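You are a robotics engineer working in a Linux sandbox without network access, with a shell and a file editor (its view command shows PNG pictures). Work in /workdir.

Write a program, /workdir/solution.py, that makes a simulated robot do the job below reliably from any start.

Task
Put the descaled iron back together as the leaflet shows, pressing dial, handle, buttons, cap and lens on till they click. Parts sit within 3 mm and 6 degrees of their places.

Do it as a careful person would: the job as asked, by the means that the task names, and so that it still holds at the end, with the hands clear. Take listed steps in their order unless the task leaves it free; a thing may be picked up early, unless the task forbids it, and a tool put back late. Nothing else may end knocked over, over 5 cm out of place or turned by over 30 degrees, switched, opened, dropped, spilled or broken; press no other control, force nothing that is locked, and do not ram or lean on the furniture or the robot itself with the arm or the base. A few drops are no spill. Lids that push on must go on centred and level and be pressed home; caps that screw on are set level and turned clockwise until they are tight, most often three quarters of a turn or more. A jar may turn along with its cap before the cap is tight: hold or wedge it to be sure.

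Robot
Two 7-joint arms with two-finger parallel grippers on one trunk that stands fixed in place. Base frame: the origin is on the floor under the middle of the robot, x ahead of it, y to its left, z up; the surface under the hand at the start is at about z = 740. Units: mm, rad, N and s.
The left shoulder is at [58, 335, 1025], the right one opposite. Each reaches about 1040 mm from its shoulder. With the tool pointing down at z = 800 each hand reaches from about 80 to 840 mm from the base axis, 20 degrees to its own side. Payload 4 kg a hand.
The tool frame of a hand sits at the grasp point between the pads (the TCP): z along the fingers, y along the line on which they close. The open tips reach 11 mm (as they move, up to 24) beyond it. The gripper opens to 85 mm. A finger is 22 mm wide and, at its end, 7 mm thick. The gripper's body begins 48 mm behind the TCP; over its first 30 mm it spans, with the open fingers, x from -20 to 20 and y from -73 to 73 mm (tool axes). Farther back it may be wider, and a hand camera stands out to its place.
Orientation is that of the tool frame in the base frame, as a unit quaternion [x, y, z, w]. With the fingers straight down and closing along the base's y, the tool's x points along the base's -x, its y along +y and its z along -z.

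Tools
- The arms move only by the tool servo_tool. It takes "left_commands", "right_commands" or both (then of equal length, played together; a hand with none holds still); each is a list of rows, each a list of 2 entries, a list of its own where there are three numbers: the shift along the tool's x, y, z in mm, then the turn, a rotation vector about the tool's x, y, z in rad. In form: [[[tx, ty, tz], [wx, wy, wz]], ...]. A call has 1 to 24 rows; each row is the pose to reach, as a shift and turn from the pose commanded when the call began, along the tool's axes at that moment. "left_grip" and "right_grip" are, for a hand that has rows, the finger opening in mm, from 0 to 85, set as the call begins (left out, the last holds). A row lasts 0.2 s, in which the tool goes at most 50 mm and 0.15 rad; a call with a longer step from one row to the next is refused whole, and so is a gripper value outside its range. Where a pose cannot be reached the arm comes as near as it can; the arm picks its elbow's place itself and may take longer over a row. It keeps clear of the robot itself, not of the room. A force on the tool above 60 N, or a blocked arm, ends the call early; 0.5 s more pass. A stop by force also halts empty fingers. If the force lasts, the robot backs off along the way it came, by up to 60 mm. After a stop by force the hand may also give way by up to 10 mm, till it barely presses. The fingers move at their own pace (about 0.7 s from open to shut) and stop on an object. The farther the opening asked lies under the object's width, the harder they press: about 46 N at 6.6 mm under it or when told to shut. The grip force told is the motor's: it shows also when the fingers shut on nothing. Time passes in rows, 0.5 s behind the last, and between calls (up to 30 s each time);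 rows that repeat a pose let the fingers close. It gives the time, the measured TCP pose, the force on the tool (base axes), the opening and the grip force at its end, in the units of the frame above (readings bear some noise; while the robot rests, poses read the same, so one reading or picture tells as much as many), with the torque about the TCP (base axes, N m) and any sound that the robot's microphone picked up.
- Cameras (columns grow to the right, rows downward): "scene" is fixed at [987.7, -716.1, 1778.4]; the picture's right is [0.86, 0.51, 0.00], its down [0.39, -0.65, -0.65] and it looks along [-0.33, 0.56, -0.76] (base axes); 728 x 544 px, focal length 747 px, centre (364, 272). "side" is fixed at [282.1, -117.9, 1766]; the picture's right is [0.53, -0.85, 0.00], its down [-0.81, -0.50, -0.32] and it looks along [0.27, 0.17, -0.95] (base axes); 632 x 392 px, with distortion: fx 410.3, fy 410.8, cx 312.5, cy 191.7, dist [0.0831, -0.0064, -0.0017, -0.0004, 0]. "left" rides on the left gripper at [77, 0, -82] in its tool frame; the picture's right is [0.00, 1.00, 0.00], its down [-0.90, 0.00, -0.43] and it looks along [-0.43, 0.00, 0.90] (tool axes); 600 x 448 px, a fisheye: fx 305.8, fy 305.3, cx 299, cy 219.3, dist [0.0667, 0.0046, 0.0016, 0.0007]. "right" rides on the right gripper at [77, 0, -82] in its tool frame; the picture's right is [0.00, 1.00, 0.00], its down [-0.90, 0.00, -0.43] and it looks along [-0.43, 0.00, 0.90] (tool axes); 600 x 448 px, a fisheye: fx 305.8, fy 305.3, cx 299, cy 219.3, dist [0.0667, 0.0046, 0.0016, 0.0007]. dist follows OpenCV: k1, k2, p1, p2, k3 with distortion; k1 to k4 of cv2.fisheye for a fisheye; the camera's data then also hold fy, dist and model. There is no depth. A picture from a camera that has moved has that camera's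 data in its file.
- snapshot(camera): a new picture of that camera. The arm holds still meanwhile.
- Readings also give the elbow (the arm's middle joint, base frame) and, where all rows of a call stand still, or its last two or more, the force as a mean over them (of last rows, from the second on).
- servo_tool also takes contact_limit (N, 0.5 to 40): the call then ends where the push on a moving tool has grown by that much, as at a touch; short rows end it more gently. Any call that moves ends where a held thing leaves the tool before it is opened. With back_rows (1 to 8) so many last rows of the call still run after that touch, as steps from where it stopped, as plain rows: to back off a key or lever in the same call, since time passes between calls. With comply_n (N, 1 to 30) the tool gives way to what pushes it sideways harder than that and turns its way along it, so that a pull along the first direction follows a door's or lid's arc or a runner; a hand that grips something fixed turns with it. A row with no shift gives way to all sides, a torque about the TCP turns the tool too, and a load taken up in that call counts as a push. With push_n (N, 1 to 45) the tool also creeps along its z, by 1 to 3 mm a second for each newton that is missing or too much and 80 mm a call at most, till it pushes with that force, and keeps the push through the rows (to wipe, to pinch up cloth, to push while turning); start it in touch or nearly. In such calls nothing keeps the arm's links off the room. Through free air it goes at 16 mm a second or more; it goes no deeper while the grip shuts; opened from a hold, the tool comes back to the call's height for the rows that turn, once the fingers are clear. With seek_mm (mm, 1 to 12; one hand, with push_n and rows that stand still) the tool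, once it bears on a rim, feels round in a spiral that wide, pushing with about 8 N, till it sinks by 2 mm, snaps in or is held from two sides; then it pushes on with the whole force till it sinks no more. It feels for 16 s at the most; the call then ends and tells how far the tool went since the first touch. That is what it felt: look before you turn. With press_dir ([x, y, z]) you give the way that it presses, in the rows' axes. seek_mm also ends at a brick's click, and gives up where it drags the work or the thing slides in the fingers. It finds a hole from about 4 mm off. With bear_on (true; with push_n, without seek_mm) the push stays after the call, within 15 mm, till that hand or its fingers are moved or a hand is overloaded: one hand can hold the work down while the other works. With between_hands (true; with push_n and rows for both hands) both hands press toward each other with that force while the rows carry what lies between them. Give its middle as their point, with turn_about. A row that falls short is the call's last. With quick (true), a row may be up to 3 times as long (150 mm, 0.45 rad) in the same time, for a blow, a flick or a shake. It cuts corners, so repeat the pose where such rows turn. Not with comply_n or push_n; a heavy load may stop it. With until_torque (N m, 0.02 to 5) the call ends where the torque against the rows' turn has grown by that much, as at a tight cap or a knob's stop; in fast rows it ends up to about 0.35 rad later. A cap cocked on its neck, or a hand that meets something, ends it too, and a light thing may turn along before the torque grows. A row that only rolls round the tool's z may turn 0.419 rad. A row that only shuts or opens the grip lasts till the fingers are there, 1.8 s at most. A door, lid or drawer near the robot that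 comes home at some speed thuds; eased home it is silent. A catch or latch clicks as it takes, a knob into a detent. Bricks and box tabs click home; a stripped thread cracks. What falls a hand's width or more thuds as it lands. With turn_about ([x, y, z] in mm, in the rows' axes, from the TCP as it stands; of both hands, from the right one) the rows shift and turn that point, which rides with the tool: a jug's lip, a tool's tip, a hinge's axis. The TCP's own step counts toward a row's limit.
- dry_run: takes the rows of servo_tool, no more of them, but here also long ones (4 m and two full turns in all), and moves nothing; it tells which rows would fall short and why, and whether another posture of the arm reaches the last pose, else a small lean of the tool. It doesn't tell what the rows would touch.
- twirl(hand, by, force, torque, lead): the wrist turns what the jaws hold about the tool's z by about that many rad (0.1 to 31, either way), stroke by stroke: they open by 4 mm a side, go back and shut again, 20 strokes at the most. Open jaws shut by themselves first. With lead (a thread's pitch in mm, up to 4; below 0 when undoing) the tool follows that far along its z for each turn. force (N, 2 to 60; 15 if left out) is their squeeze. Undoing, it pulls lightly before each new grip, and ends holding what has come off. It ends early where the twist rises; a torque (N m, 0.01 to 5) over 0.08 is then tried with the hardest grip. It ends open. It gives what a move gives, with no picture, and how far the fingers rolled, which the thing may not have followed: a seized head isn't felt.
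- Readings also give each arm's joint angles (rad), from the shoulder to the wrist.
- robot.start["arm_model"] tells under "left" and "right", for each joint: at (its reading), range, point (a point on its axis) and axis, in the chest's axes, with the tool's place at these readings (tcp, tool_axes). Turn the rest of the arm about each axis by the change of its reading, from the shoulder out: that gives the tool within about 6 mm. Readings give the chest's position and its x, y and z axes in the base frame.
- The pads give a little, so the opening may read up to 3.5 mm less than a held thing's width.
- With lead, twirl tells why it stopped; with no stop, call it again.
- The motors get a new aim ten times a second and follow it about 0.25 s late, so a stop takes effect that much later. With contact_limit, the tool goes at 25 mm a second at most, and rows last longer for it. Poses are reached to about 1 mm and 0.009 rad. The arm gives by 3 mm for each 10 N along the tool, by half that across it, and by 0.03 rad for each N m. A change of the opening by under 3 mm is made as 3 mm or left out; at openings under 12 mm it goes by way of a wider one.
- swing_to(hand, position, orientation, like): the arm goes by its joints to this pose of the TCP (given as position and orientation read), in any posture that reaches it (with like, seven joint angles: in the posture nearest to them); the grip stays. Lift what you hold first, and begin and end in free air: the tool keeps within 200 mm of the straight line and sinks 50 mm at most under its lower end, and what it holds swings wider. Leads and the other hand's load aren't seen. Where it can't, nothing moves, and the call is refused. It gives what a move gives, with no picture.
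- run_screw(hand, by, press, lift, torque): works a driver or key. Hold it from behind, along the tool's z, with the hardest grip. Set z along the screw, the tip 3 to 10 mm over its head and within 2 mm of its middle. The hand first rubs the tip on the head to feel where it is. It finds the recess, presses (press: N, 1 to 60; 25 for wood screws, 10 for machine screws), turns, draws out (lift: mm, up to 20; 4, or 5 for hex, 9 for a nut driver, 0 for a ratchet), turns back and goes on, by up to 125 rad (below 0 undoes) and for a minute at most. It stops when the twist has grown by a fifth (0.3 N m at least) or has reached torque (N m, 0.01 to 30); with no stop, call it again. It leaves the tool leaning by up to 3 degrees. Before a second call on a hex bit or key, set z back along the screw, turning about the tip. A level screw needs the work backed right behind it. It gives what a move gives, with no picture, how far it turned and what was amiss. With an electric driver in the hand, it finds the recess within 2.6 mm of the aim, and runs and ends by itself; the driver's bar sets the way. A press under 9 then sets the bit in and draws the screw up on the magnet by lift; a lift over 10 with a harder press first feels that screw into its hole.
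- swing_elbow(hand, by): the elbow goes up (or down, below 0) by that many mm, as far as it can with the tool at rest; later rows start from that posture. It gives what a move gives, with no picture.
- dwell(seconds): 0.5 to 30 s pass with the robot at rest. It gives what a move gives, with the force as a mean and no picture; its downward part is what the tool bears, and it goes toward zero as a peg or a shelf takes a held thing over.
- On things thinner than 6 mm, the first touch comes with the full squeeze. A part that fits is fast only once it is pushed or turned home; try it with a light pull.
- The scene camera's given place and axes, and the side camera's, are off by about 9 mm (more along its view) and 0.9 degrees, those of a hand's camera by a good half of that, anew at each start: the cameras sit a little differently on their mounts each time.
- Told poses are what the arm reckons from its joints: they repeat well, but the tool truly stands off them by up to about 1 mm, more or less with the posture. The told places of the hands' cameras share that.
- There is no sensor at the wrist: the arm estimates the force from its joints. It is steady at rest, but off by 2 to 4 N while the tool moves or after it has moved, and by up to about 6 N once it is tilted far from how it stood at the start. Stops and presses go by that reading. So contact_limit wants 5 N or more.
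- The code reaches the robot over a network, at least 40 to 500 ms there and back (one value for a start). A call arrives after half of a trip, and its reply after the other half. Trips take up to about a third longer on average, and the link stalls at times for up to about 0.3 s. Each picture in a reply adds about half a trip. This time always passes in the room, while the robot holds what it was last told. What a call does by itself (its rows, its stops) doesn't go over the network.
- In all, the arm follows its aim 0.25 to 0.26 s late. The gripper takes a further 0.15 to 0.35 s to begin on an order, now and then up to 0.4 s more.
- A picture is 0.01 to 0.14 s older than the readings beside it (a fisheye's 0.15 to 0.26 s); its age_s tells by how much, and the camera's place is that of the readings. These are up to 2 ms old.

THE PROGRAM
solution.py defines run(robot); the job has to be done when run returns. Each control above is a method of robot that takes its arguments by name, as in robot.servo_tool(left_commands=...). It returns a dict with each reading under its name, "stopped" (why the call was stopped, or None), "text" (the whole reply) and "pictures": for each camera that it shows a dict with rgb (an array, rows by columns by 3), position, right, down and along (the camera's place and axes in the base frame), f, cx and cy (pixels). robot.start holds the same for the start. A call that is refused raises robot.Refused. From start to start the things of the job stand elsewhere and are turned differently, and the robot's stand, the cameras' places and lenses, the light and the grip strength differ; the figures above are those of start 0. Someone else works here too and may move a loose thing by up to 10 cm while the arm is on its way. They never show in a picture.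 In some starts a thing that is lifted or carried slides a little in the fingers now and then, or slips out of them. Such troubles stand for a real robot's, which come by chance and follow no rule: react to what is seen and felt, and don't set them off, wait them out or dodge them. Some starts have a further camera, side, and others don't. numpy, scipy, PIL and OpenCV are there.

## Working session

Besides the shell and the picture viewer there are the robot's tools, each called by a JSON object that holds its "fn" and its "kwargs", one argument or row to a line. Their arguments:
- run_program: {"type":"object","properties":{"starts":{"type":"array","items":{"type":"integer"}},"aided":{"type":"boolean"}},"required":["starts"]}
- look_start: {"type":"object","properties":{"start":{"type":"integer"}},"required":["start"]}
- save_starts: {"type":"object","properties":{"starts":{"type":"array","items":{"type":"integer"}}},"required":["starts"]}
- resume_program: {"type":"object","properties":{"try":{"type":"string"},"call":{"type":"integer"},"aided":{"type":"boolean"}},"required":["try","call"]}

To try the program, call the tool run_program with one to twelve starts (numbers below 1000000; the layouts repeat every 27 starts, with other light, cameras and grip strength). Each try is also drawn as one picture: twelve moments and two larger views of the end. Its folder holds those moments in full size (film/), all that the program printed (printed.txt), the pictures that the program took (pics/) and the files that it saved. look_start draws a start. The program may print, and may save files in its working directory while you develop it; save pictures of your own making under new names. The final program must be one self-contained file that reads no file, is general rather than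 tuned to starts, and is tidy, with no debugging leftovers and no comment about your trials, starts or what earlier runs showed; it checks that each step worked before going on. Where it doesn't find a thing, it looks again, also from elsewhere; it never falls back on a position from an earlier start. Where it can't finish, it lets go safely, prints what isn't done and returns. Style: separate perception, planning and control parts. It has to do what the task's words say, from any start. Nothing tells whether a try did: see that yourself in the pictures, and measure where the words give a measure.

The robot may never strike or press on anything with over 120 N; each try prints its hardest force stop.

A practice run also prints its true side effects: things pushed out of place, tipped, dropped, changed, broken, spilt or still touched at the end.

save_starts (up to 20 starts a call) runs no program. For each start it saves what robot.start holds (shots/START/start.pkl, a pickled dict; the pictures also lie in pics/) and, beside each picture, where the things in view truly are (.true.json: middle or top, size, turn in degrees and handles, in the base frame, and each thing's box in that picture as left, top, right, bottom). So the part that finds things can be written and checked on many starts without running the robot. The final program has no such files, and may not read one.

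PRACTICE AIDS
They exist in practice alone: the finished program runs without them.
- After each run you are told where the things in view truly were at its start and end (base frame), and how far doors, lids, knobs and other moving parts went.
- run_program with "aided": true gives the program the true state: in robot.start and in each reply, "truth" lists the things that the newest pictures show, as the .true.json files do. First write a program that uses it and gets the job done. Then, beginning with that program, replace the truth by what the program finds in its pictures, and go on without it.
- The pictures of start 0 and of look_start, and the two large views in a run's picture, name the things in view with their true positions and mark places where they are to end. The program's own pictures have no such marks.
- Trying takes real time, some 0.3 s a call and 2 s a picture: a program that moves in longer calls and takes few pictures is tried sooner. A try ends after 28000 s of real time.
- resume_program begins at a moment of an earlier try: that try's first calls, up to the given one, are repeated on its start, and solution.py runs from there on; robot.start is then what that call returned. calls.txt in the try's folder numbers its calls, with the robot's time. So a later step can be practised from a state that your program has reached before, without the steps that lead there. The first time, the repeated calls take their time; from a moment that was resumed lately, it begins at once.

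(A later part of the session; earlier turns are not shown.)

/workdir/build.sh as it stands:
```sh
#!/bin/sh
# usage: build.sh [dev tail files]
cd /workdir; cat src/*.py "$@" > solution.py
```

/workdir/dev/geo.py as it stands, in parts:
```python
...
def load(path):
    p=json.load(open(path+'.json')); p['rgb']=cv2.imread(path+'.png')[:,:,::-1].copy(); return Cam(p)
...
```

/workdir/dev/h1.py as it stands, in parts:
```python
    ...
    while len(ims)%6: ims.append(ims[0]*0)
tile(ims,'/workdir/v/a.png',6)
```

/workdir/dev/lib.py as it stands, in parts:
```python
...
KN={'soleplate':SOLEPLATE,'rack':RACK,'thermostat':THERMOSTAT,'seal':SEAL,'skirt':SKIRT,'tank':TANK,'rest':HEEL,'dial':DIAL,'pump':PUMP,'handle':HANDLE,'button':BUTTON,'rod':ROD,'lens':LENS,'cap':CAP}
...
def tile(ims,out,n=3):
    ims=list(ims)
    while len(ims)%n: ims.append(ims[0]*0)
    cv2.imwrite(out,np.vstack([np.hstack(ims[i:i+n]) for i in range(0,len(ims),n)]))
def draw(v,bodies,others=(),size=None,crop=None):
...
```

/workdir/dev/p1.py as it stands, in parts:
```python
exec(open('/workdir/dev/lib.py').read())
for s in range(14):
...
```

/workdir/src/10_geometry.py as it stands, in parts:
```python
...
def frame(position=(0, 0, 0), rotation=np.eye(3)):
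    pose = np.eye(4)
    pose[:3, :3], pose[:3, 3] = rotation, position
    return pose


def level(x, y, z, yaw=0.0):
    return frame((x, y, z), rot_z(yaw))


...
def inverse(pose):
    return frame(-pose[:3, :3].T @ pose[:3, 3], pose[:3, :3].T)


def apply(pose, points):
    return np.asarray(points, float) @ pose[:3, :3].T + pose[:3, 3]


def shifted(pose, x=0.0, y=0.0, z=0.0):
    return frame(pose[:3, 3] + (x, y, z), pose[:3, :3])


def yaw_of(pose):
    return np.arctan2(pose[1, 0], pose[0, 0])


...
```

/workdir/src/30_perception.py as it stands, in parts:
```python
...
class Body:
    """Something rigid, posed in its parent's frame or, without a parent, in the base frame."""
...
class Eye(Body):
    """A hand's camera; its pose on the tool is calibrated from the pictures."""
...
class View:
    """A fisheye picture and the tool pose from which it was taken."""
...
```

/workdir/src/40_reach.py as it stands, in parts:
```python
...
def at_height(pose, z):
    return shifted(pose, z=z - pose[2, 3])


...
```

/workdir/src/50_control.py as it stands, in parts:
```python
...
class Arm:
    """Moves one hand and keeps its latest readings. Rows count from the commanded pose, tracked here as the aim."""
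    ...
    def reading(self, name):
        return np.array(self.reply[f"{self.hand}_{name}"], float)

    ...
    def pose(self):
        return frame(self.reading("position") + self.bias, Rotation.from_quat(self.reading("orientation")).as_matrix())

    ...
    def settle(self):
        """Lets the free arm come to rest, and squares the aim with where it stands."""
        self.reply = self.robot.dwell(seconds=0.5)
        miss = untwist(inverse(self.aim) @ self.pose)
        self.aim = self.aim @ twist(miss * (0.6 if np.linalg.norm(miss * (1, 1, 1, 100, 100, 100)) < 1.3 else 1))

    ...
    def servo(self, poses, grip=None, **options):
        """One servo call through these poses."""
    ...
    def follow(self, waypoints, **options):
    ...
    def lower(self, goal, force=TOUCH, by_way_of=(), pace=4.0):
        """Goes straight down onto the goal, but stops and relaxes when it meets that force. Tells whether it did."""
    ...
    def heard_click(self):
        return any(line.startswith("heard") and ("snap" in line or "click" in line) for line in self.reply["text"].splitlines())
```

{"fn": "run_program", "kwargs": {
  "starts": [13,0,1,2],
  "aided": true
}}

```text
start 13: the program ran to its end; ended at 162 s after 88 calls; force stops 0; side effects: ir stat is still touched; picture: runs/012_start13/film.png
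truly, at the start (base frame, mm): steel iron soleplate middle [552.0, 119.0, 762.0], turned -94.0 degrees; cream thermostat middle [460.0, -172.0, 759.0], turned -110.0 degrees; red steam seal middle [451.0, 105.0, 756.0], turned -9.0 degrees; dark heat skirt middle [564.0, 306.0, 748.0], turned 0.0 degrees; teal water tank middle [615.0, -111.0, 767.0], turned -105.0 degrees; white heel rest middle [626.0, 452.0, 772.0], turned -12.0 degrees; white piston pump middle [391.0, 53.0, 777.0], turned -89.0 degrees; white piston pump middle [392.0, 3.0, 777.0], turned -89.0 degrees; green anti-scale rod middle [393.0, -48.0, 796.0], turned -89.0 degrees; yellow heat dial middle [700.0, -229.0, 747.0], turned -11.0 degrees; iron handle middle [463.0, 420.0, 755.0], turned 13.0 degrees; blue pump button middle [657.0, 17.0, 747.0], turned 28.0 degrees; blue pump button middle [598.0, -312.0, 747.0], turned -51.0 degrees; white filler cap middle [499.0, -258.0, 748.0], turned 168.0 degrees; orange pilot lens middle [407.0, -222.0, 747.0], turned 122.0 degrees; wooden parts rack middle [392.0, 28.0, 760.0], turned -89.0 degrees
truly, at the end (base frame, mm): steel iron soleplate middle [552.0, 119.0, 762.0], turned -93.0 degrees; cream thermostat middle [553.0, 156.0, 775.0], turned -92.0 degrees; red steam seal middle [451.0, 105.0, 756.0], turned -9.0 degrees; dark heat skirt middle [564.0, 306.0, 748.0], turned 0.0 degrees; teal water tank middle [615.0, -111.0, 767.0], turned -105.0 degrees; white heel rest middle [626.0, 452.0, 772.0], turned -12.0 degrees; white piston pump middle [391.0, 53.0, 777.0], turned -89.0 degrees; white piston pump middle [392.0, 3.0, 777.0], turned -89.0 degrees; green anti-scale rod middle [393.0, -48.0, 796.0], turned -89.0 degrees; yellow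 heat dial middle [700.0, -229.0, 747.0], turned -11.0 degrees; iron handle middle [463.0, 420.0, 755.0], turned 13.0 degrees; blue pump button middle [657.0, 17.0, 747.0], turned 28.0 degrees; blue pump button middle [598.0, -312.0, 747.0], turned -51.0 degrees; white filler cap middle [499.0, -258.0, 748.0], turned 168.0 degrees; orange pilot lens middle [407.0, -222.0, 747.0], turned 122.0 degrees; wooden parts rack middle [392.0, 28.0, 760.0], turned -89.0 degrees
<run_path>.Setback: the thermostat does not find its guide

start 0: the program ran to its end; ended at 841 s after 480 calls; force stops 0; side effects: none; picture: runs/012_start0/film.png
truly, at the start (base frame, mm): steel iron soleplate middle [656.0, 58.0, 762.0], turned -92.0 degrees; cream thermostat middle [630.0, -149.0, 759.0], turned -167.0 degrees; red steam seal middle [449.0, 216.0, 756.0], turned 25.0 degrees; dark heat skirt middle [662.0, 266.0, 748.0], turned -2.0 degrees; teal water tank middle [744.0, -214.0, 767.0], turned 159.0 degrees; white heel rest middle [714.0, 461.0, 772.0], turned -117.0 degrees; white piston pump middle [491.0, 86.0, 777.0], turned -91.0 degrees; white piston pump middle [490.0, 36.0, 777.0], turned -91.0 degrees; green anti-scale rod middle [489.0, -15.0, 796.0], turned -91.0 degrees; yellow heat dial middle [530.0, -163.0, 747.0], turned 136.0 degrees; iron handle middle [482.0, 342.0, 755.0], turned 94.0 degrees; blue pump button middle [580.0, -342.0, 747.0], turned -123.0 degrees; blue pump button middle [536.0, -338.0, 747.0], turned 68.0 degrees; white filler cap middle [780.0, -52.0, 748.0], turned 98.0 degrees; orange pilot lens middle [567.0, 46.0, 747.0], turned -121.0 degrees; wooden parts rack middle [491.0, 61.0, 760.0], turned -91.0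 degrees
truly, at the end (base frame, mm): steel iron soleplate middle [660.0, 60.0, 762.0], turned -91.0 degrees; cream thermostat middle [662.0, 99.0, 767.0], turned 90.0 degrees; red steam seal middle [660.0, 11.0, 764.0], turned -1.0 degrees; dark heat skirt middle [660.0, 62.0, 764.0], turned -91.0 degrees; teal water tank middle [661.0, 16.0, 799.0], turned -88.0 degrees; white heel rest middle [662.0, 151.0, 805.0], turned -91.0 degrees; white piston pump middle [673.0, 42.0, 827.0], turned -89.0 degrees; white piston pump middle [648.0, 41.0, 827.0], turned -43.0 degrees; green anti-scale rod middle [662.0, 11.0, 820.0], turned -44.0 degrees; yellow heat dial middle [662.0, 99.0, 783.0], turned 91.0 degrees; iron handle middle [662.0, 82.0, 842.0], turned -91.0 degrees; blue pump button middle [674.0, 40.0, 858.0], turned -90.0 degrees; blue pump button middle [649.0, 41.0, 858.0], turned 76.0 degrees; white filler cap middle [662.0, -19.0, 804.0], turned 169.0 degrees; orange pilot lens middle [662.0, 151.0, 858.0], turned -1.0 degrees

start 1: the program ran to its end; ended at 622 s after 347 calls; force stops 0; side effects: none; picture: runs/012_start1/film.png
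truly, at the start (base frame, mm): steel iron soleplate middle [650.0, 113.0, 762.0], turned 98.0 degrees; cream thermostat middle [562.0, -108.0, 759.0], turned -128.0 degrees; red steam seal middle [496.0, -181.0, 756.0], turned -1.0 degrees; dark heat skirt middle [675.0, 339.0, 748.0], turned -21.0 degrees; teal water tank middle [728.0, -80.0, 767.0], turned 84.0 degrees; white heel rest middle [755.0, 494.0, 772.0], turned 180.0 degrees; white piston pump middle [505.0, 135.0, 777.0], turned -90.0 degrees; white piston pump middle [505.0, 85.0, 777.0], turned -90.0 degrees; green anti-scale rod middle [505.0, 34.0, 796.0], turned -90.0 degrees; yellow heat dial middle [805.0, -217.0, 747.0], turned -131.0 degrees; iron handle middle [506.0, 385.0, 755.0], turned 95.0 degrees; blue pump button middle [512.0, 232.0, 747.0], turned 33.0 degrees; blue pump button middle [551.0, 118.0, 747.0], turned 43.0 degrees; white filler cap middle [458.0, 159.0, 748.0], turned 25.0 degrees; orange pilot lens middle [564.0, -240.0, 747.0], turned 150.0 degrees; wooden parts rack middle [505.0, 110.0, 760.0], turned -90.0 degrees
truly, at the end (base frame, mm): steel iron soleplate middle [653.0, 111.0, 762.0], turned 98.0 degrees; cream thermostat middle [659.0, 72.0, 767.0], turned -81.0 degrees; red steam seal middle [646.0, 160.0, 764.0], turned 23.0 degrees; dark heat skirt middle [653.0, 110.0, 764.0], turned 98.0 degrees; teal water tank middle [648.0, 155.0, 799.0], turned 97.0 degrees; white heel rest middle [666.0, 21.0, 805.0], turned 97.0 degrees; white piston pump middle [639.0, 128.0, 827.0], turned -84.0 degrees; white piston pump middle [664.0, 131.0, 827.0], turned -37.0 degrees; green anti-scale rod middle [505.0, 34.0, 796.0], turned -90.0 degrees; yellow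 heat dial middle [659.0, 72.0, 783.0], turned -35.0 degrees; iron handle middle [658.0, 89.0, 842.0], turned 97.0 degrees; blue pump button middle [640.0, 129.0, 858.0], turned 127.0 degrees; blue pump button middle [548.0, 174.0, 747.0], turned 48.0 degrees; white filler cap middle [458.0, 159.0, 748.0], turned 25.0 degrees; orange pilot lens middle [564.0, -240.0, 747.0], turned 150.0 degrees; wooden parts rack middle [504.0, 110.0, 760.0], turned -90.0 degrees
Refused: row 1 steps farther than a row can; nothing moved

start 2: the program ran to its end; ended at 193 s after 82 calls; force stops 0; side effects: ir stat is still touched; picture: runs/012_start2/film.png
truly, at the start (base frame, mm): steel iron soleplate middle [630.0, 146.0, 762.0], turned 102.0 degrees; cream thermostat middle [481.0, -284.0, 759.0], turned 66.0 degrees; red steam seal middle [577.0, -37.0, 756.0], turned -139.0 degrees; dark heat skirt middle [598.0, 481.0, 748.0], turned 88.0 degrees; teal water tank middle [699.0, -97.0, 767.0], turned -28.0 degrees; white heel rest middle [713.0, 422.0, 772.0], turned 20.0 degrees; white piston pump middle [511.0, 88.0, 777.0], turned -89.0 degrees; white piston pump middle [512.0, 38.0, 777.0], turned -89.0 degrees; green anti-scale rod middle [513.0, -13.0, 796.0], turned -89.0 degrees; yellow heat dial middle [647.0, -258.0, 747.0], turned -126.0 degrees; iron handle middle [464.0, 509.0, 755.0], turned -103.0 degrees; blue pump button middle [465.0, -171.0, 747.0], turned -144.0 degrees; blue pump button middle [477.0, 297.0, 747.0], turned 52.0 degrees; white filler cap middle [890.0, -75.0, 748.0], turned 66.0 degrees; orange pilot lens middle [461.0, -62.0, 747.0], turned 163.0 degrees; wooden parts rack middle [512.0, 63.0, 760.0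], turned -89.0 degrees
truly, at the end (base frame, mm): steel iron soleplate middle [630.0, 146.0, 762.0], turned 102.0 degrees; cream thermostat middle [641.0, 108.0, 775.0], turned 102.0 degrees; red steam seal middle [577.0, -37.0, 756.0], turned -139.0 degrees; dark heat skirt middle [598.0, 481.0, 748.0], turned 88.0 degrees; teal water tank middle [699.0, -97.0, 767.0], turned -28.0 degrees; white heel rest middle [713.0, 422.0, 772.0], turned 20.0 degrees; white piston pump middle [511.0, 88.0, 777.0], turned -89.0 degrees; white piston pump middle [512.0, 38.0, 777.0], turned -89.0 degrees; green anti-scale rod middle [513.0, -13.0, 796.0], turned -89.0 degrees; yellow heat dial middle [647.0, -258.0, 747.0], turned -126.0 degrees; iron handle middle [464.0, 509.0, 755.0], turned -103.0 degrees; blue pump button middle [465.0, -171.0, 747.0], turned -144.0 degrees; blue pump button middle [477.0, 297.0, 747.0], turned 52.0 degrees; white filler cap middle [890.0, -75.0, 748.0], turned 66.0 degrees; orange pilot lens middle [461.0, -62.0, 747.0], turned 163.0 degrees; wooden parts rack middle [512.0, 63.0, 760.0], turned -89.0 degrees
<run_path>.Setback: the thermostat does not find its guide
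```

```bash
cd /workdir
cut -c1-150 runs/012_start13/log.txt | head -48
```

```text
## thermostat left cost7 tilt-0 early2 slide0 c33 t33
  loc [12] [ 0.  -1.8  0.   0.   0.   0.7] sup0.75
  loc [12, 13] [ 0.  -0.2 -0.1  0.   0.  -0.5] sup0.75
    c42 l 7.0 w50.4 miss [-0.1 -0.1 -0.6] z769.3 F [-0. -0. -0.] 
    c43 l w36.0 miss [-0.  -0.1 -0.1] z769.8 F [-1. -1. -0.] 
  held 14 [-0.1 -0.1 -0.1 -0.  -3.2 -0.6] sup0.75 w 36.0
  iron [15] [ 0.1 -0.2 -0.  -0.2 -0.1  7.1] sup 75
  held 16 [-1.3  0.1 -0.7  0.1  0.1 -1.1] sup0.53 w 36.0
  iron [15, 16] [ 0.  -0.   0.1  0.4 -0.6  0.6] sup 70
    c53 l 7.0 w36.0 miss [0.4 0.2 7.2] z9.2 F [-1. -1. -1.] TOUCH
    c54 l 7.0 w36.0 miss [ 0.4 -0.1  7.2] z9.2 F [-0. -0. -0.] TOUCH
    c55 l 7.0 w36.0 miss [ 0.  -0.3  7.2] z9.2 F [-0. -0. -1.] TOUCH
    c56 l 7.0 w36.0 miss [0.4 0.1 7.2] z9.2 F [-1. -1.  0.] TOUCH
    c57 l 7.0 w36.0 miss [0.4 0.  7. ] z9.0 F [-0. -0. -0.] TOUCH
    c58 l 7.0 w36.0 miss [0.5 0.3 7.1] z9.1 F [ 0. -1. -1.] TOUCH
    c59 l 7.0 w36.0 miss [0.6 0.7 7. ] z9.0 F [ 0. -1. -1.] TOUCH
    c60 l 7.0 w36.0 miss [0.7 0.5 7. ] z9.0 F [-1. -1. -1.] TOUCH
    c61 l 7.0 w36.0 miss [0.9 0.2 8.1] z10.1 F [-0. -2. -1.] TOUCH
    c62 l 15 w36.0 miss [ 0.7  0.3 17.8] z10.0 F [-0. -2. -1.] TOUCH
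    c63 l 25 w36.0 miss [ 0.6 -0.5 22.2] z7.9 F [-0. -0. -1.] TOUCH
    c64 l 7.0 w36.0 miss [0.5 0.3 5.4] z7.4 F [-0. -1.  0.] TOUCH
    c65 l 7.0 w36.0 miss [ 0.6 -0.2  5.2] z7.2 F [-0. -3. -0.] TOUCH
    c66 l 7.0 w36.0 miss [0.6 0.2 5.3] z7.3 F [-0.  0. -1.] TOUCH
    c67 l 7.0 w36.0 miss [0.4 0.5 5.1] z7.1 F [-2. -0. -0.] TOUCH
    c68 l 7.0 w36.0 miss [ 0.9 -0.4  5.1] z7.1 F [-1. -2. -0.] TOUCH
    c69 l 7.0 w36.0 miss [0.3 0.1 5.5] z7.5 F [-1. -2. -1.] TOUCH
    c70 l 7.0 w36.0 miss [0.7 0.1 4.9] z6.9 F [ 0. -0. -1.] TOUCH
    c71 l 7.0 w36.0 miss [0.8 0.1 5. ] z7.0 F [ 0. -1.  0.] TOUCH
    c72 l 7.0 w36.0 miss [0.3 0.5 5.1] z7.1 F [-1. -0.  1.] TOUCH
    c73 l 7.0 w36.0 miss [ 0.3 -0.3  5.1] z7.1 F [ 0. -2.  0.] TOUCH
    c74 l 7.0 w36.0 miss [0.1 0.2 5.4] z7.4 F [ 0. -2.  0.] TOUCH
    c75 l 7.0 w36.0 miss [0.5 0.9 4.9] z6.9 F [-1. -1.  1.] TOUCH
    c76 l 7.0 w36.0 miss [ 0.7 -0.4  5. ] z7.0 F [-0. -1.  0.] TOUCH
    c77 l 7.0 w36.0 miss [-0.1  0.5  8.7] z10.7 F [-0. -0. -0.] TOUCH
    c78 l 15 w36.0 miss [ 0.8  0.6 17.3] z9.5 F [-1. -1. -1.] TOUCH
    c79 l 7.0 w36.0 miss [0.6 0.1 4.5] z6.5 F [ 0. -1. -0.] TOUCH
    c80 l 7.0 w36.0 miss [ 0.3 -0.2  5.2] z7.2 F [ 0. -2. -0.] TOUCH
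    c81 l 7.0 w36.0 miss [ 0.6 -0.   8.1] z10.1 F [ 0. -1.  0.] TOUCH
    c82 l 15 w36.0 miss [ 0.7 -0.1 17.9] z10.1 F [ 2. -1.  1.] TOUCH
    c83 l 25 w36.0 miss [ 0.3  0.8 21.6] z7.3 F [ 1. -1. -2.] TOUCH
    c84 l 7.0 w36.0 miss [ 0.5 -0.   4.8] z6.8 F [-1. -1. -1.] TOUCH
    c85 l 7.0 w36.0 miss [ 0.4 -0.2  5. ] z7.0 F [ 0. -2. -1.] TOUCH
    c86 l 7.0 w36.0 miss [0.3 0.7 4.6] z6.6 F [ 0. -0. -1.] TOUCH
    c87 l 7.0 w36.0 miss [ 0.6 -0.2  5.1] z7.1 F [-1. -1.  0.] TOUCH
    c88 l 7.0 w36.0 miss [ 0.3 -0.3  5.4] z7.4 F [-0. -0.  1.] TOUCH
Traceback (most recent call last):
  File "solution.py", line 1057, in run
    j.assemble()
```

```bash
cd /workdir && grep -E "^##|FEEL|PRESS|MOVED" runs/012_start0/log.txt | cut -c1-120 | paste - - - | cut -c1-200; grep -E "^##|FEEL|PRESS|MOVED" runs/012_start1/log.txt | cut -c1-120 | paste - - - | cut -c1-200; tail -25 runs/012_start1/log.txt | cut -c1-160 | grep -v "^    [a-z~^]" 
```

```text
## thermostat right cost11 tilt-14 early2 slide0 c33 t62	  FEEL thermostat calls 1 gap2.5 click False	  PRESS thermostat gap0.9 click False
## seal right cost1 tilt-7 early0 slide0 c65 t111	  FEEL seal calls 2 gap0.1 click False	  PRESS seal gap0.4 click False
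## skirt left cost21 tilt-0 early8 slide0 c95 t132	  FEEL skirt calls 1 gap7.6 click False	  PRESS skirt gap-0.5 click False
## tank right cost3 tilt-14 early0 slide0 c123 t182	  FEEL tank calls 1 gap0.0 click False	  PRESS tank gap1.5 click False
## heel rest left cost1 tilt-7 early0 slide0 c154 t233	  FEEL heel rest calls 1 gap-1.1 click False	  PRESS heel rest gap0.3 click False
## dial left cost1 tilt-7 early0 slide0 c181 t330	  FEEL dial calls 7 gap2.5 click False	  PRESS dial gap-0.1 click True
## pump left cost1 tilt-7 early0 slide0 c217 t389	  FEEL pump calls 2 gap-0.2 click False	  PRESS pump gap1.4 click False
## pump left cost1 tilt-7 early0 slide0 c247 t436	  FEEL pump calls 2 gap-0.4 click False	  PRESS pump gap0.6 click False
## handle left cost1 tilt7 early0 slide0 c275 t476	  FEEL handle calls 3 gap1.3 click False	  PRESS handle gap0.8 click False
## button right cost7 tilt-14 early0 slide-3 c307 t291	  FEEL button calls 1 gap0.2 click False	  PRESS button gap0.8 click True
## button right cost8 tilt-14 early0 slide0 c337 t580	  FEEL button calls 1 gap0.5 click False	  PRESS button gap1.5 click True
## rod right cost9 tilt-14 early2 slide0 c366 t629	  FEEL rod calls 2 gap0.0 click False	  PRESS rod gap1.5 click False
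## lens left cost6 tilt-0 early0 slide0 c396 t536	  FEEL lens calls 2 gap1.2 click False	  PRESS lens gap1.0 click True
## cap right cost10 tilt-21 early0 slide4 c429 t690	  FEEL cap calls 19 gap1.5 click False	  PRESS cap gap3.2 click True
## thermostat left cost8 tilt-7 early2 slide0 c34 t40	  FEEL thermostat calls 4 gap1.8 click False	  PRESS thermostat gap1.3 click False
## seal left cost1 tilt-7 early0 slide0 c69 t136	  FEEL seal calls 2 gap0.4 click False	  PRESS seal gap0.7 click False
## skirt left cost34 tilt-14 early12 slide0 c96 t180	  FEEL skirt calls 1 gap13.1 click False	  PRESS skirt gap1.0 click False
## tank right cost5 tilt-21 early0 slide0 c124 t77	  FEEL tank calls 1 gap-0.3 click False	  PRESS tank gap0.5 click False
## heel rest left cost2 tilt-14 early0 slide0 c154 t288	  FEEL heel rest calls 1 gap-0.3 click False	  PRESS heel rest gap0.8 click False
## dial right cost9 tilt-14 early0 slide0 c181 t276	  FEEL dial calls 7 gap3.3 click False	  PRESS dial gap-0.1 click True
## pump left cost0 tilt-0 early0 slide0 c220 t410	  FEEL pump calls 2 gap0.4 click False	  PRESS pump gap1.5 click False
## pump left cost1 tilt-7 early0 slide0 c251 t463	  FEEL pump calls 3 gap-0.6 click False	  PRESS pump gap2.1 click False
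## handle left cost1 tilt-7 early0 slide0 c282 t514	  FEEL handle calls 2 gap1.1 click False	  PRESS handle gap0.6 click False
## button left cost6 tilt-0 early0 slide0 c312 t566	  FEEL button calls 2 gap0.0 click False	  PRESS button gap0.6 click True
## button left cost7 tilt-14 early0 slide-3 c340 t611	  MOVED button view 73 [551.4 117.7] 43 -> [548.0, 174.0, 747.0] 48.0 0	
  File "solution.py", line 1004, in g
                              ~^^^^^^^^^^^^^
  File "solution.py", line 873, in pick
       ~~~~~~~~~^^^^^^^^^^^^^^^^^^^^^^^^^^^^^^^^^^^^^^^^^^^^^^^^^^
  File "solution.py", line 801, in lower
  File "solution.py", line 993, in servo
                      ~~~~~~^^^^^^^^^^^^^^^^^^^^^
  File "solution.py", line 747, in servo
                 ~~~~~~~~~~~~~~~~~~~~~^^^^^^^^^^^
  File "solution.py", line 980, in f
    NCALL[0]+=1; s.last=getattr(s.r,n)(**k); return s.last
                        ~~~~~~~~~~~~~~^^^^^
           ~~~~~~~~~~~~^^
Refused: row 1 steps farther than a row can; nothing moved
```

```bash
cd /workdir && cat >> dev/lib.py <<'E'
NAMES={k.name:k for k in KN.values()}
def load_log(run):
    return pickle.load(open(glob.glob(f'/workdir/runs/{run}/log.pkl')[0],'rb'))
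def log_view(L,n):
    l=L[n]; e=Eye(l['hand']); m=[x for x in L if x['hand']==l['hand'] and 'mount' in x][-1]; e.pose=m['mount']; v=View(e,l['picture'],l['width'])
    B=[Body(NAMES[k],p) for k,p,w in l.get('state',[]) if p is not None]
    for b,w in zip(B,[w for k,p,w in l.get('state',[]) if p is not None]): b.where=w
    return v,B
E
cat > dev/s1.py <<'E'
exec(open('/workdir/dev/lib.py').read())
ims=[]
for a in sys.argv[1:]:
    run,ns=a.split(':'); L=load_log(run)
    for n in map(int,ns.split(',')):
        v,B=log_view(L,n); h=[b for b in B if b.where=='held']
        im=draw(v,B,size=450,crop=h[0]) if h else cv2.resize(draw(v,B),(450,450))
        cv2.putText(im,f'{run} {n}',(3,15),0,.5,(0,0,255),1); ims.append(im)
tile(ims,'/workdir/v/a.png',min(len(ims),3))
E
python3 dev/s1.py 012_start13:14,15,16 012_start2:14,15,16; sed -n 1,14p runs/012_start2/log.txt | cut -c1-130; awk '/## handle/,/## button/' runs/012_start0/log.txt | cut -c1-150 | tail -14; python3 - <<'E'
exec(open('/workdir/dev/lib.py').read())
for r in ('012_start13','012_start2'):
    L=load_log(r)
    for n in (14,15,16):
        v,B=log_view(L,n); t=[t for t in L[n]['truth'] if 'thermo' in t['name']][0]; b=[b for b in B if b.where=='held'][0]
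        print(r,n,t['centre'],t['yaw'],t['tilt'],apply(b.pose,[0,0,18.5]),round(np.degrees(yaw_of(b.pose)),1),'in tool',apply(inverse(v.pose),t['centre']))
E
```

```text
## thermostat right cost10 tilt-14 early2 slide0 c34 t79
  loc [12] [ 0.4 -0.1  0.   0.   0.  -2. ] sup0.79
  loc [12, 13] [ 0.   0.3  0.   0.   0.  10.2] sup0.79
    c41 r 7.0 w50.5 miss [-0.2 -0.2 -0.2] z771.0 F [-0.  0.  2.] 
    c42 r w35.9 miss [-0.1 -0.1 -0.1] z771.1 F [0. 0. 2.] 
  held 14 [-0.1  0.6  0.2  0.1 -3.9  1. ] sup0.79 w 35.9
  iron [15] [ 1.   0.7  0.6 -0.2  0.5 -3.1] sup 72
  held 16 [-0.4  0.  -0.2  0.1 -0.7  0.1] sup0.31 w 35.9
  iron [15, 16] [-0.1 -0.2 -0.2 -0.   0.1 -4. ] sup 72
    c52 r 7.0 w35.9 miss [ 0.5 -0.1  6.5] z8.5 F [-1. -2.  1.] TOUCH
    c53 r 7.0 w35.9 miss [ 0.8 -0.   6.5] z8.5 F [-0.  0.  1.] TOUCH
    c54 r 7.0 w35.9 miss [1.  0.2 6.7] z8.7 F [-1. -1.  1.] TOUCH
    c55 r 7.0 w35.9 miss [1.2 0.6 6.6] z8.6 F [-1. -1.  1.] TOUCH
    c56 r 7.0 w35.9 miss [1.  0.4 6.5] z8.5 F [-2. -0.  0.] TOUCH
    c294 l 7.0 w28.7 miss [ 0.1 -0.4  8.9] z1.9 F [ 1. -1.  0.] TOUCH
    c295 l 15 w28.7 miss [ 0.5 -0.3 11.5] z1.8 F [ 2. -2.  1.] TOUCH
    c296 l 25 w28.7 miss [ 1.1 -0.1 17.5] z1.3 F [-3.  2. 24.] 
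  FEEL handle calls 3 gap1.3 click False
    c297 l w32.8 miss [ 1.3  0.1 17.9] z854.6 F [ 0. -1. -1.] 
    c298 l w32.8 miss [ -1.    0.2 -18.9] z870.7 F [ 0. -1. -1.] 
    c300 l w0.0 miss [ 0.3 -0.5  0.4] z894.7 F [ 2. -0.  1.] 
  iron [65] [ 0.3  0.1  0.4 -1.4  2.4 -1.8] sup 100 0 0 89 50 76 65 0 0 83
    c303 l 7.0 w0.0 miss [ 0.2 -0.5 10.1] z874.1 F [0. 0. 1.] TOUCH
    c304 l 15 w0.0 miss [ 0.2 -0.6 14.7] z874.0 F [-1. -0. -0.] TOUCH
    c305 l 28 w0.0 miss [ 0.3 -0.5 23.2] z874.0 F [ 0. -1.  2.] TOUCH
    c306 l 40 w0.0 miss [ 0.9 -0.4 30.8] z873.8 F [1. 0. 3.] TOUCH
  PRESS handle gap0.8 click False
## button right cost7 tilt-14 early0 slide-3 c307 t291
012_start13 14 [460.0, -172.0, 804.0] -110.0 0 [ 458.77 -172.37  803.38] 69.9 in tool [ 0.96 -0.9  10.66]
012_start13 15 [507.0, 161.0, 819.0] -93.0 3 [507.9  159.71 820.46] 86.6 in tool [-2.38 -1.22 12.  ]
012_start13 16 [551.0, 158.0, 783.0] -93.0 3 [552.29 156.93 784.4 ] 87.0 in tool [-2.74 -0.99 11.94]
012_start2 14 [481.0, -285.0, 804.0] 67.0 0 [ 480.4  -283.62  803.6 ] 66.6 in tool [ 1.61  1.69 13.15]
012_start2 15 [598.0, 98.0, 819.0] 102.0 1 [594.66  98.71 820.21] 101.8 in tool [ 2.76  2.05 14.97]
012_start2 16 [640.0, 108.0, 784.0] 102.0 1 [636.57 108.8  784.52] 101.8 in tool [ 3.    2.16 14.31]
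```

View /workdir/v/a.png

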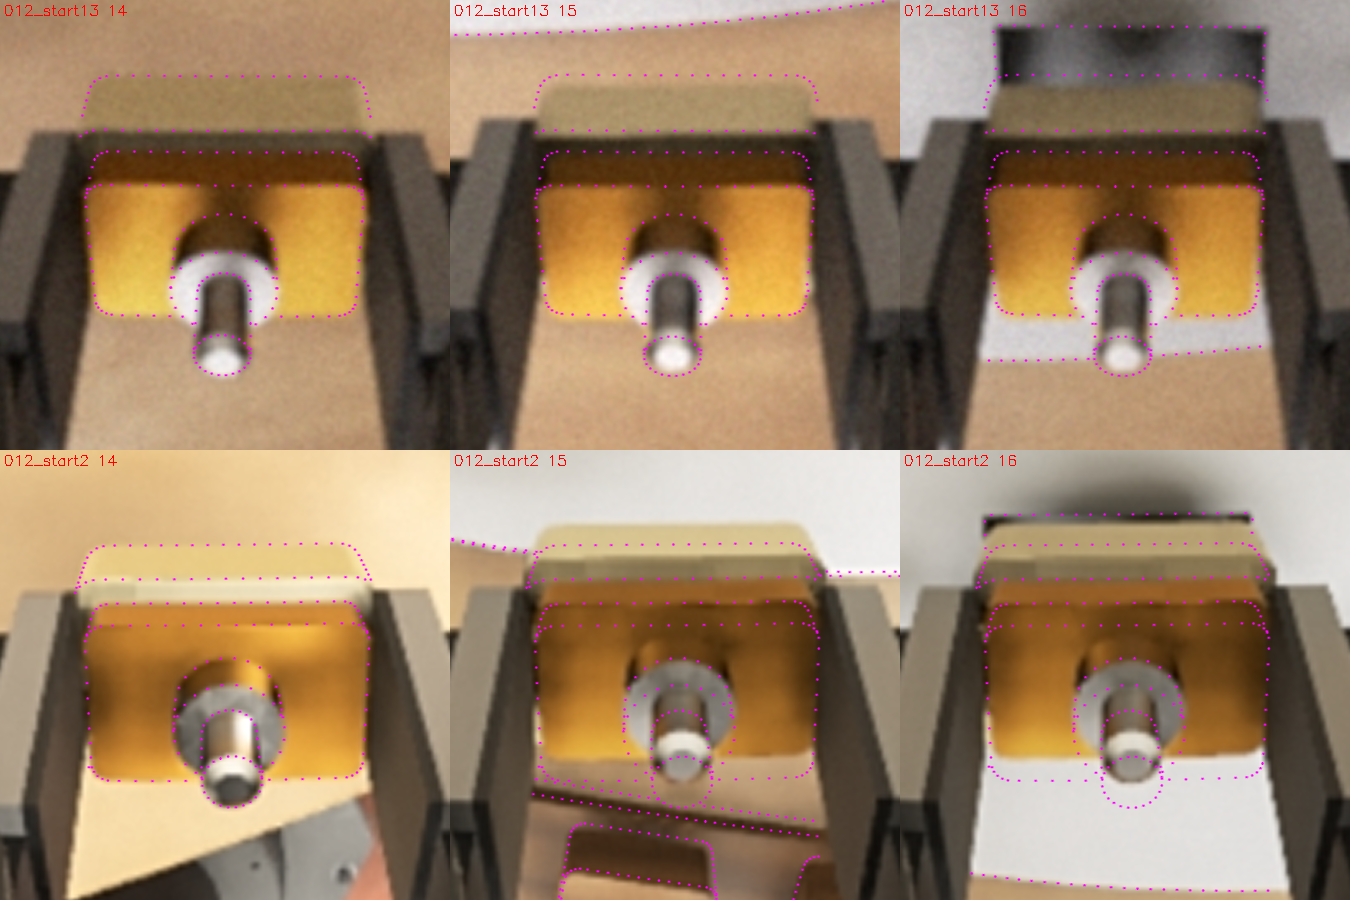

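```bash
cd /workdir && for s in 0; do awk '/^##/{print $2,$3,$4,$5,$6,$7} /TOUCH|heard|l 25|r 25/{ if(1) printf "%s|", $0 "" } /FEEL|PRESS/{print ""; }' runs/012_start$s/log.txt | sed -E 's/ +c[0-9]+ [lr] //g; s/ w[0-9.]+ miss \[[^]]*\]//g; s/ F \[[^]]*\]//g; s/ TOUCH//g' | cut -c1-420; done; awk '/## handle/,/## button/' runs/012_start1/log.txt | grep -E "TOUCH|FEEL| 25 " | cut -c1-120
```

```text
thermostat right cost11 tilt-14 early2 slide0

7.0 z809.3|15 z809.3|28 z809.2|
seal right cost1 tilt-7 early0 slide0
7.0 z4.4|
7.0 z804.7|15 z804.0|
skirt left cost21 tilt-0 early8 slide0

7.0 z790.2|
tank right cost3 tilt-14 early0 slide0
7.0 z0.0|
7.0 z850.8|15 z850.9|28 z850.8|40 z850.8|
heel rest left cost1 tilt-7 early0
7.0 z-1.1|
7.0 z860.5|
dial left cost1 tilt-7 early0 slide0
7.0 z9.3|7.0 z9.0|7.0 z8.6|7.0 z8.5|7.0 z7.1|15 z4.6|25 z2.5|
7.0 z815.0|15 z815.0|28 z813.8 heard: snap ||
pump left cost1 tilt-7 early0 slide0
7.0 z23.8|
7.0 z881.7|15 z881.7|28 z881.6|40 z882.0|
pump left cost1 tilt-7 early0 slide0
7.0 z27.8|
7.0 z881.3|
handle left cost1 tilt7 early0 slide0
7.0 z1.9|15 z1.8|25 z1.3 |
7.0 z874.1|15 z874.0|28 z874.0|40 z873.8|
button right cost7 tilt-14 early0 slide-3
7.0 z0.2|
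7.0 z892.0|15 z890.7 heard: snap ||28 z890.6|
button right cost8 tilt-14 early0 slide0
7.0 z0.5|
7.0 z891.3|15 z891.1|28 z891.1|40 z890.0 heard: snap ||
rod right cost9 tilt-14 early2 slide0
7.0 z43.5|
7.0 z894.2|15 z894.4|28 z894.4|
lens left cost6 tilt-0 early0 slide0
7.0 z4.6|7.0 z1.2|
7.0 z890.2|15 z888.9 heard: snap ||28 z888.8|40 z888.7|
cap right cost10 tilt-21 early0 slide4
7.0 z8.3|7.0 z8.2|7.0 z8.2|7.0 z8.3|7.0 z8.1|7.0 z8.1|7.0 z8.1|7.0 z8.0|7.0 z8.3|7.0 z8.1|7.0 z7.9|7.0 z8.1|7.0 z7.9|7.0 z8.0|7.0 z8.1|7.0 z7.8|7.0 z8.3|7.0 z7.8|7.0 z1.5|
7.0 z838.1|15 z836.7 heard: snap ||28 z836.6|40 z836.4|
    c300 l 7.0 w28.8 miss [0.7 0.4 8.5] z1.5 F [-1.  0.  1.] TOUCH
    c301 l 15 w28.8 miss [ 0.6  0.9 10.9] z1.1 F [-1.  0.  2.] TOUCH
  FEEL handle calls 2 gap1.1 click False
    c308 l 7.0 w0.0 miss [-0.1 -0.1  9.6] z873.8 F [1. 1. 3.] TOUCH
    c309 l 15 w0.0 miss [ 0.  -0.2 14.3] z873.8 F [1. 0. 2.] TOUCH
    c310 l 28 w0.0 miss [ 0.  -0.1 22.7] z873.7 F [-2.  0.  4.] TOUCH
    c311 l 40 w0.0 miss [ 0.2  0.1 30.6] z873.8 F [-2.  1.  5.] TOUCH
```

```bash
cd /workdir && ls runs/012_start0/film | tail -4; python3 - <<'E'
exec(open('/workdir/dev/lib.py').read())
L=load_log('012_start0')
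print([t for t in L[-1]['truth'] if t['name'].split()[-1] in ('handle','tank','rest','button','lens','cap','rod','pump')])
E
```

```text
08_497s.png
09_649s.png
10_722s.png
11_841s.png
[{'name': 'teal water tank', 'centre': [660.0, 15.0, 799.0], 'size': [102.0, 79.0, 54.0], 'yaw': -90.0, 'tilt': 0, 'foot_top_z': [772.0, 826.0]}, {'name': 'white heel rest', 'centre': [662.0, 150.0, 805.0], 'size': [38.0, 95.0, 65.0], 'yaw': -90.0, 'tilt': 1, 'foot_top_z': [772.0, 837.0]}, {'name': 'white piston pump', 'centre': [673.0, 40.0, 827.0], 'size': [12.0, 12.0, 62.0], 'yaw': -90.0, 'tilt': 2, 'foot_top_z': [796.0, 858.0]}, {'name': 'white piston pump', 'centre': [648.0, 40.0, 827.0], 'size': [12.0, 12.0, 62.0], 'yaw': -45.0, 'tilt': 1, 'foot_top_z': [796.0, 858.0]}, {'name': 'green anti-scale rod', 'centre': [661.0, 10.0, 820.0], 'size': [16.0, 16.0, 100.0], 'yaw': -46.0, 'tilt': 0, 'foot_top_z': [770.0, 870.0]}, {'name': 'iron handle', 'centre': [662.0, 81.0, 842.0], 'size': [172.0, 48.0, 30.0], 'yaw': -91.0, 'tilt': 1, 'foot_top_z': [826.0, 857.0]}, {'name': 'blue pump button', 'centre': [674.0, 40.0, 858.0], 'size': [18.0, 18.0, 15.0], 'yaw': -90.0, 'tilt': 1, 'foot_top_z': [850.0, 865.0]}, {'name': 'blue pump button', 'centre': [649.0, 40.0, 858.0], 'size': [18.0, 18.0, 15.0], 'yaw': 76.0, 'tilt': 1, 'foot_top_z': [850.0, 865.0]}, {'name': 'white filler cap', 'centre': [660.0, -20.0, 805.0], 'size': [22.0, 22.0, 16.0], 'yaw': 166.0, 'tilt': 0, 'foot_top_z': [797.0, 813.0]}, {'name': 'orange pilot lens', 'centre': [663.0, 150.0, 858.0], 'size': [16.0, 16.0, 14.0], 'yaw': -1.0, 'tilt': 1, 'foot_top_z': [851.0, 865.0]}]
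```

View /workdir/runs/012_start0/film.png

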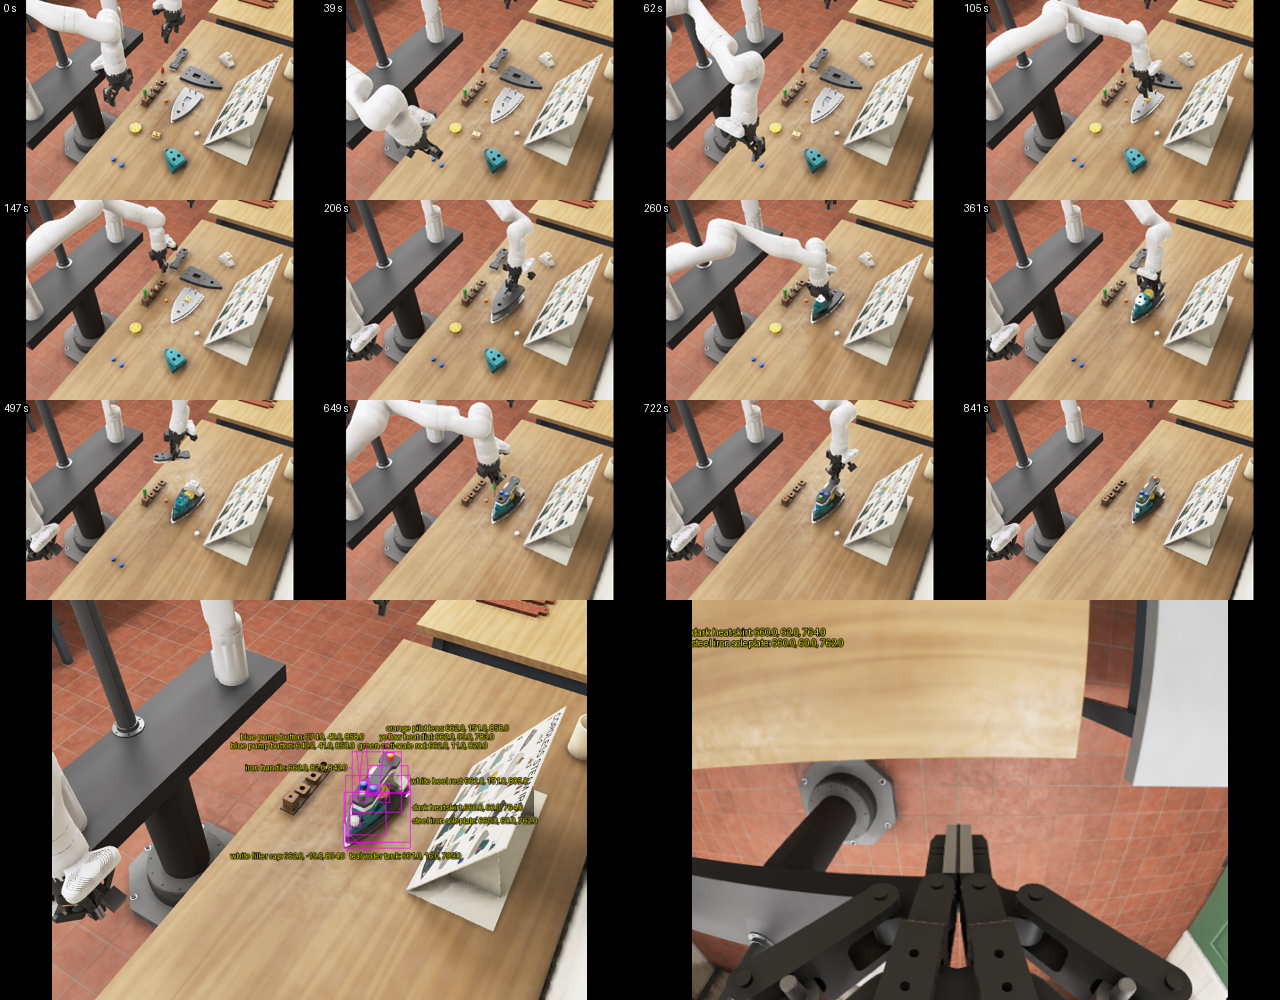

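```bash
cd /workdir && sed -n 299,304p runs/012_start0/calls.txt; cat > dev/t_x.py <<'E'

np.set_printoptions(suppress=True,precision=1,linewidth=200)
def run(robot):
    h='left'
    st=dict(robot.start); 
    r=robot.snapshot(camera=h); robot.start.update(robot.dwell(seconds=0.5)); robot.start['pictures']=r['pictures']
    a=Arm(robot,h)
    def truth():
        T=robot.snapshot(camera='scene')['truth']
        print([(t['name'].split()[-1],t['centre'],t['yaw'],t['tilt'],t['foot_top_z']) for t in T if t['name'].split()[-1] in('handle','rest')]); return [t for t in T if 'handle' in t['name']][0]
    t=truth(); H=level(*t['centre'][:2],826+24,np.radians(t['yaw']))
    print(a.pose)
    def show(tag):
        print(tag,a.pose[:3,3],a.reading('contact_force'),[l for l in a.reply['text'].split('\n') if l.startswith('heard')])
    for x in (-54,-4,25):
        p=frame(apply(H,[x,0,40]),a.aim[:3,:3]); a.follow([at_height(a.aim,p[2,3]+5),shifted(p,z=5)]); a.settle()
        a.lower(shifted(p,z=-30)); show('touch x=%d'%x)
        for f in (20,30,40,45,45):
            a.reply=robot.servo_tool(left_commands=[[[0,0,0],[0,0,0]]]*8,push_n=f); show(f)
        a.reply=robot.servo_tool(left_commands=[[[0,0,-50],[0,0,0]]]*3); a.settle(); a.aim=a.pose
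        truth()
E
./build.sh dev/t_x.py
```

```text
299 517.4 s servo_tool
300 518.8 s servo_tool
301 520.1 s dwell
302 520.3 s snapshot
303 523.3 s servo_tool
304 525.0 s servo_tool
```

{"fn": "resume_program", "kwargs": {
  "try": "012_start0",
  "call": 302,
  "aided": true
}}

```text
start 0: the program ran to its end; ended at 581 s after 36 calls; force stops 0; side effects: none; picture: runs/013_start0/film.png
truly, at the start (base frame, mm): steel iron soleplate middle [656.0, 58.0, 762.0], turned -92.0 degrees; cream thermostat middle [630.0, -149.0, 759.0], turned -167.0 degrees; red steam seal middle [449.0, 216.0, 756.0], turned 25.0 degrees; dark heat skirt middle [662.0, 266.0, 748.0], turned -2.0 degrees; teal water tank middle [744.0, -214.0, 767.0], turned 159.0 degrees; white heel rest middle [714.0, 461.0, 772.0], turned -117.0 degrees; white piston pump middle [491.0, 86.0, 777.0], turned -91.0 degrees; white piston pump middle [490.0, 36.0, 777.0], turned -91.0 degrees; green anti-scale rod middle [489.0, -15.0, 796.0], turned -91.0 degrees; yellow heat dial middle [530.0, -163.0, 747.0], turned 136.0 degrees; iron handle middle [482.0, 342.0, 755.0], turned 94.0 degrees; blue pump button middle [580.0, -342.0, 747.0], turned -123.0 degrees; blue pump button middle [536.0, -338.0, 747.0], turned 68.0 degrees; white filler cap middle [780.0, -52.0, 748.0], turned 98.0 degrees; orange pilot lens middle [567.0, 46.0, 747.0], turned -121.0 degrees; wooden parts rack middle [491.0, 61.0, 760.0], turned -91.0 degrees
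truly, at the end (base frame, mm): steel iron soleplate middle [662.0, 58.0, 762.0], turned -91.0 degrees; cream thermostat middle [663.0, 97.0, 767.0], turned 90.0 degrees; red steam seal middle [661.0, 9.0, 764.0], turned -1.0 degrees; dark heat skirt middle [662.0, 60.0, 764.0], turned -91.0 degrees; teal water tank middle [661.0, 14.0, 799.0], turned -91.0 degrees; white heel rest middle [664.0, 149.0, 804.0], turned -91.0 degrees; white piston pump middle [674.0, 39.0, 827.0], turned -91.0 degrees; white piston pump middle [649.0, 39.0, 827.0], turned -46.0 degrees; green anti-scale rod middle [488.0, -14.0, 796.0], turned -91.0 degrees; yellow heat dial middle [663.0, 97.0, 783.0], turned 91.0 degrees; iron handle middle [663.0, 80.0, 841.0], turned -91.0 degrees; blue pump button middle [580.0, -342.0, 747.0], turned -123.0 degrees; blue pump button middle [536.0, -338.0, 747.0], turned 68.0 degrees; white filler cap middle [780.0, -52.0, 748.0], turned 98.0 degrees; orange pilot lens middle [567.0, 46.0, 747.0], turned -121.0 degrees; wooden parts rack middle [490.0, 61.0, 760.0], turned -91.0 degrees
[('rest', [661.0, 149.0, 805.0], -91.0, 1, [772.0, 837.0]), ('handle', [660.0, 80.0, 842.0], -91.0, 1, [826.0, 857.0])]
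[[  0.    1.   -0.  658.6]
 [  1.   -0.   -0.   83.5]
 [ -0.    0.   -1.  894.5]
 [  0.    0.    0.    1. ]]
touch x=-54 [660.6 133.6 874.6] [-0.9 -1.9  1. ] []
20 [661.3 133.8 873.3] [-6.   0.5 20.4] []
30 [661.4 133.8 873.2] [-7.2  1.  30.6] []
40 [661.7 133.9 873.1] [-10.3   2.   40. ] []
45 [661.8 134.7 872.7] [-11.5   3.4  44.4] ['heard: snap']
45 [662.1 134.6 872.7] [-10.6   3.9  45.3] []
[('rest', [662.0, 149.0, 804.0], -91.0, 0, [772.0, 837.0]), ('handle', [661.0, 81.0, 841.0], -91.0, 0, [826.0, 856.0])]
touch x=-4 [660.3  83.7 872.7] [-0.4  0.6  0.9] []
20 [660.7  83.7 872.6] [-5.2  2.4 19.8] []
30 [660.9  83.6 872.8] [-8.6  3.7 29.1] []
40 [661.2  83.5 872.7] [-13.    5.2  40.3] []
45 [661.4  83.4 872.7] [-13.    6.1  44.8] []
45 [661.9  83.2 872.7] [-13.5   6.2  45. ] []
[('rest', [663.0, 149.0, 804.0], -91.0, 0, [772.0, 837.0]), ('handle', [662.0, 80.0, 841.0], -91.0, 0, [826.0, 856.0])]
touch x=25 [659.4  54.7 873. ] [-0.8 -1.   1.2] []
20 [659.9  54.5 872.9] [-6.   1.2 20.1] []
30 [660.   54.5 872.5] [-8.5  1.9 30. ] []
40 [660.4  54.4 872.5] [-12.    3.3  39.1] []
45 [660.6  54.2 872.7] [-12.9   4.4  44. ] []
45 [660.9  54.1 872.7] [-12.8   4.4  44. ] []
[('rest', [664.0, 149.0, 804.0], -91.0, 0, [772.0, 837.0]), ('handle', [663.0, 80.0, 841.0], -91.0, 0, [826.0, 856.0])]
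```

```bash
cd /workdir && python3 - <<'E'
s=open('dev/t_x.py').read()
a=s.index('    for x in (-54')
s=s[:a]+'''    for x,w,fs in ((-4,0,(15,25,35,42,48,53,53)),(-69,10,(10,15,20,24,28,32,36,40,44,48,52))):
        p=frame(apply(H,[x,0,40]),a.aim[:3,:3]); a.follow([at_height(a.aim,p[2,3]+5),shifted(p,z=5)],grip=w); a.settle()
        a.lower(shifted(p,z=-30)); show('touch x=%d'%x)
        for f in fs:
            g=shifted(a.aim,z=-0.6*(f-a.reading('contact_force')[2])); a.servo([g]*4); a.aim=g; show(f)
            if a.heard_click(): break
        c=a.heard_click()
        a.reply=robot.servo_tool(left_commands=[[[0,0,-50],[0,0,0]]]*3); a.settle(); a.aim=a.pose
        truth()
        if c: break
'''
open('dev/t_x.py','w').write(s)
E
./build.sh dev/t_x.py
```

```text
(no output)
```

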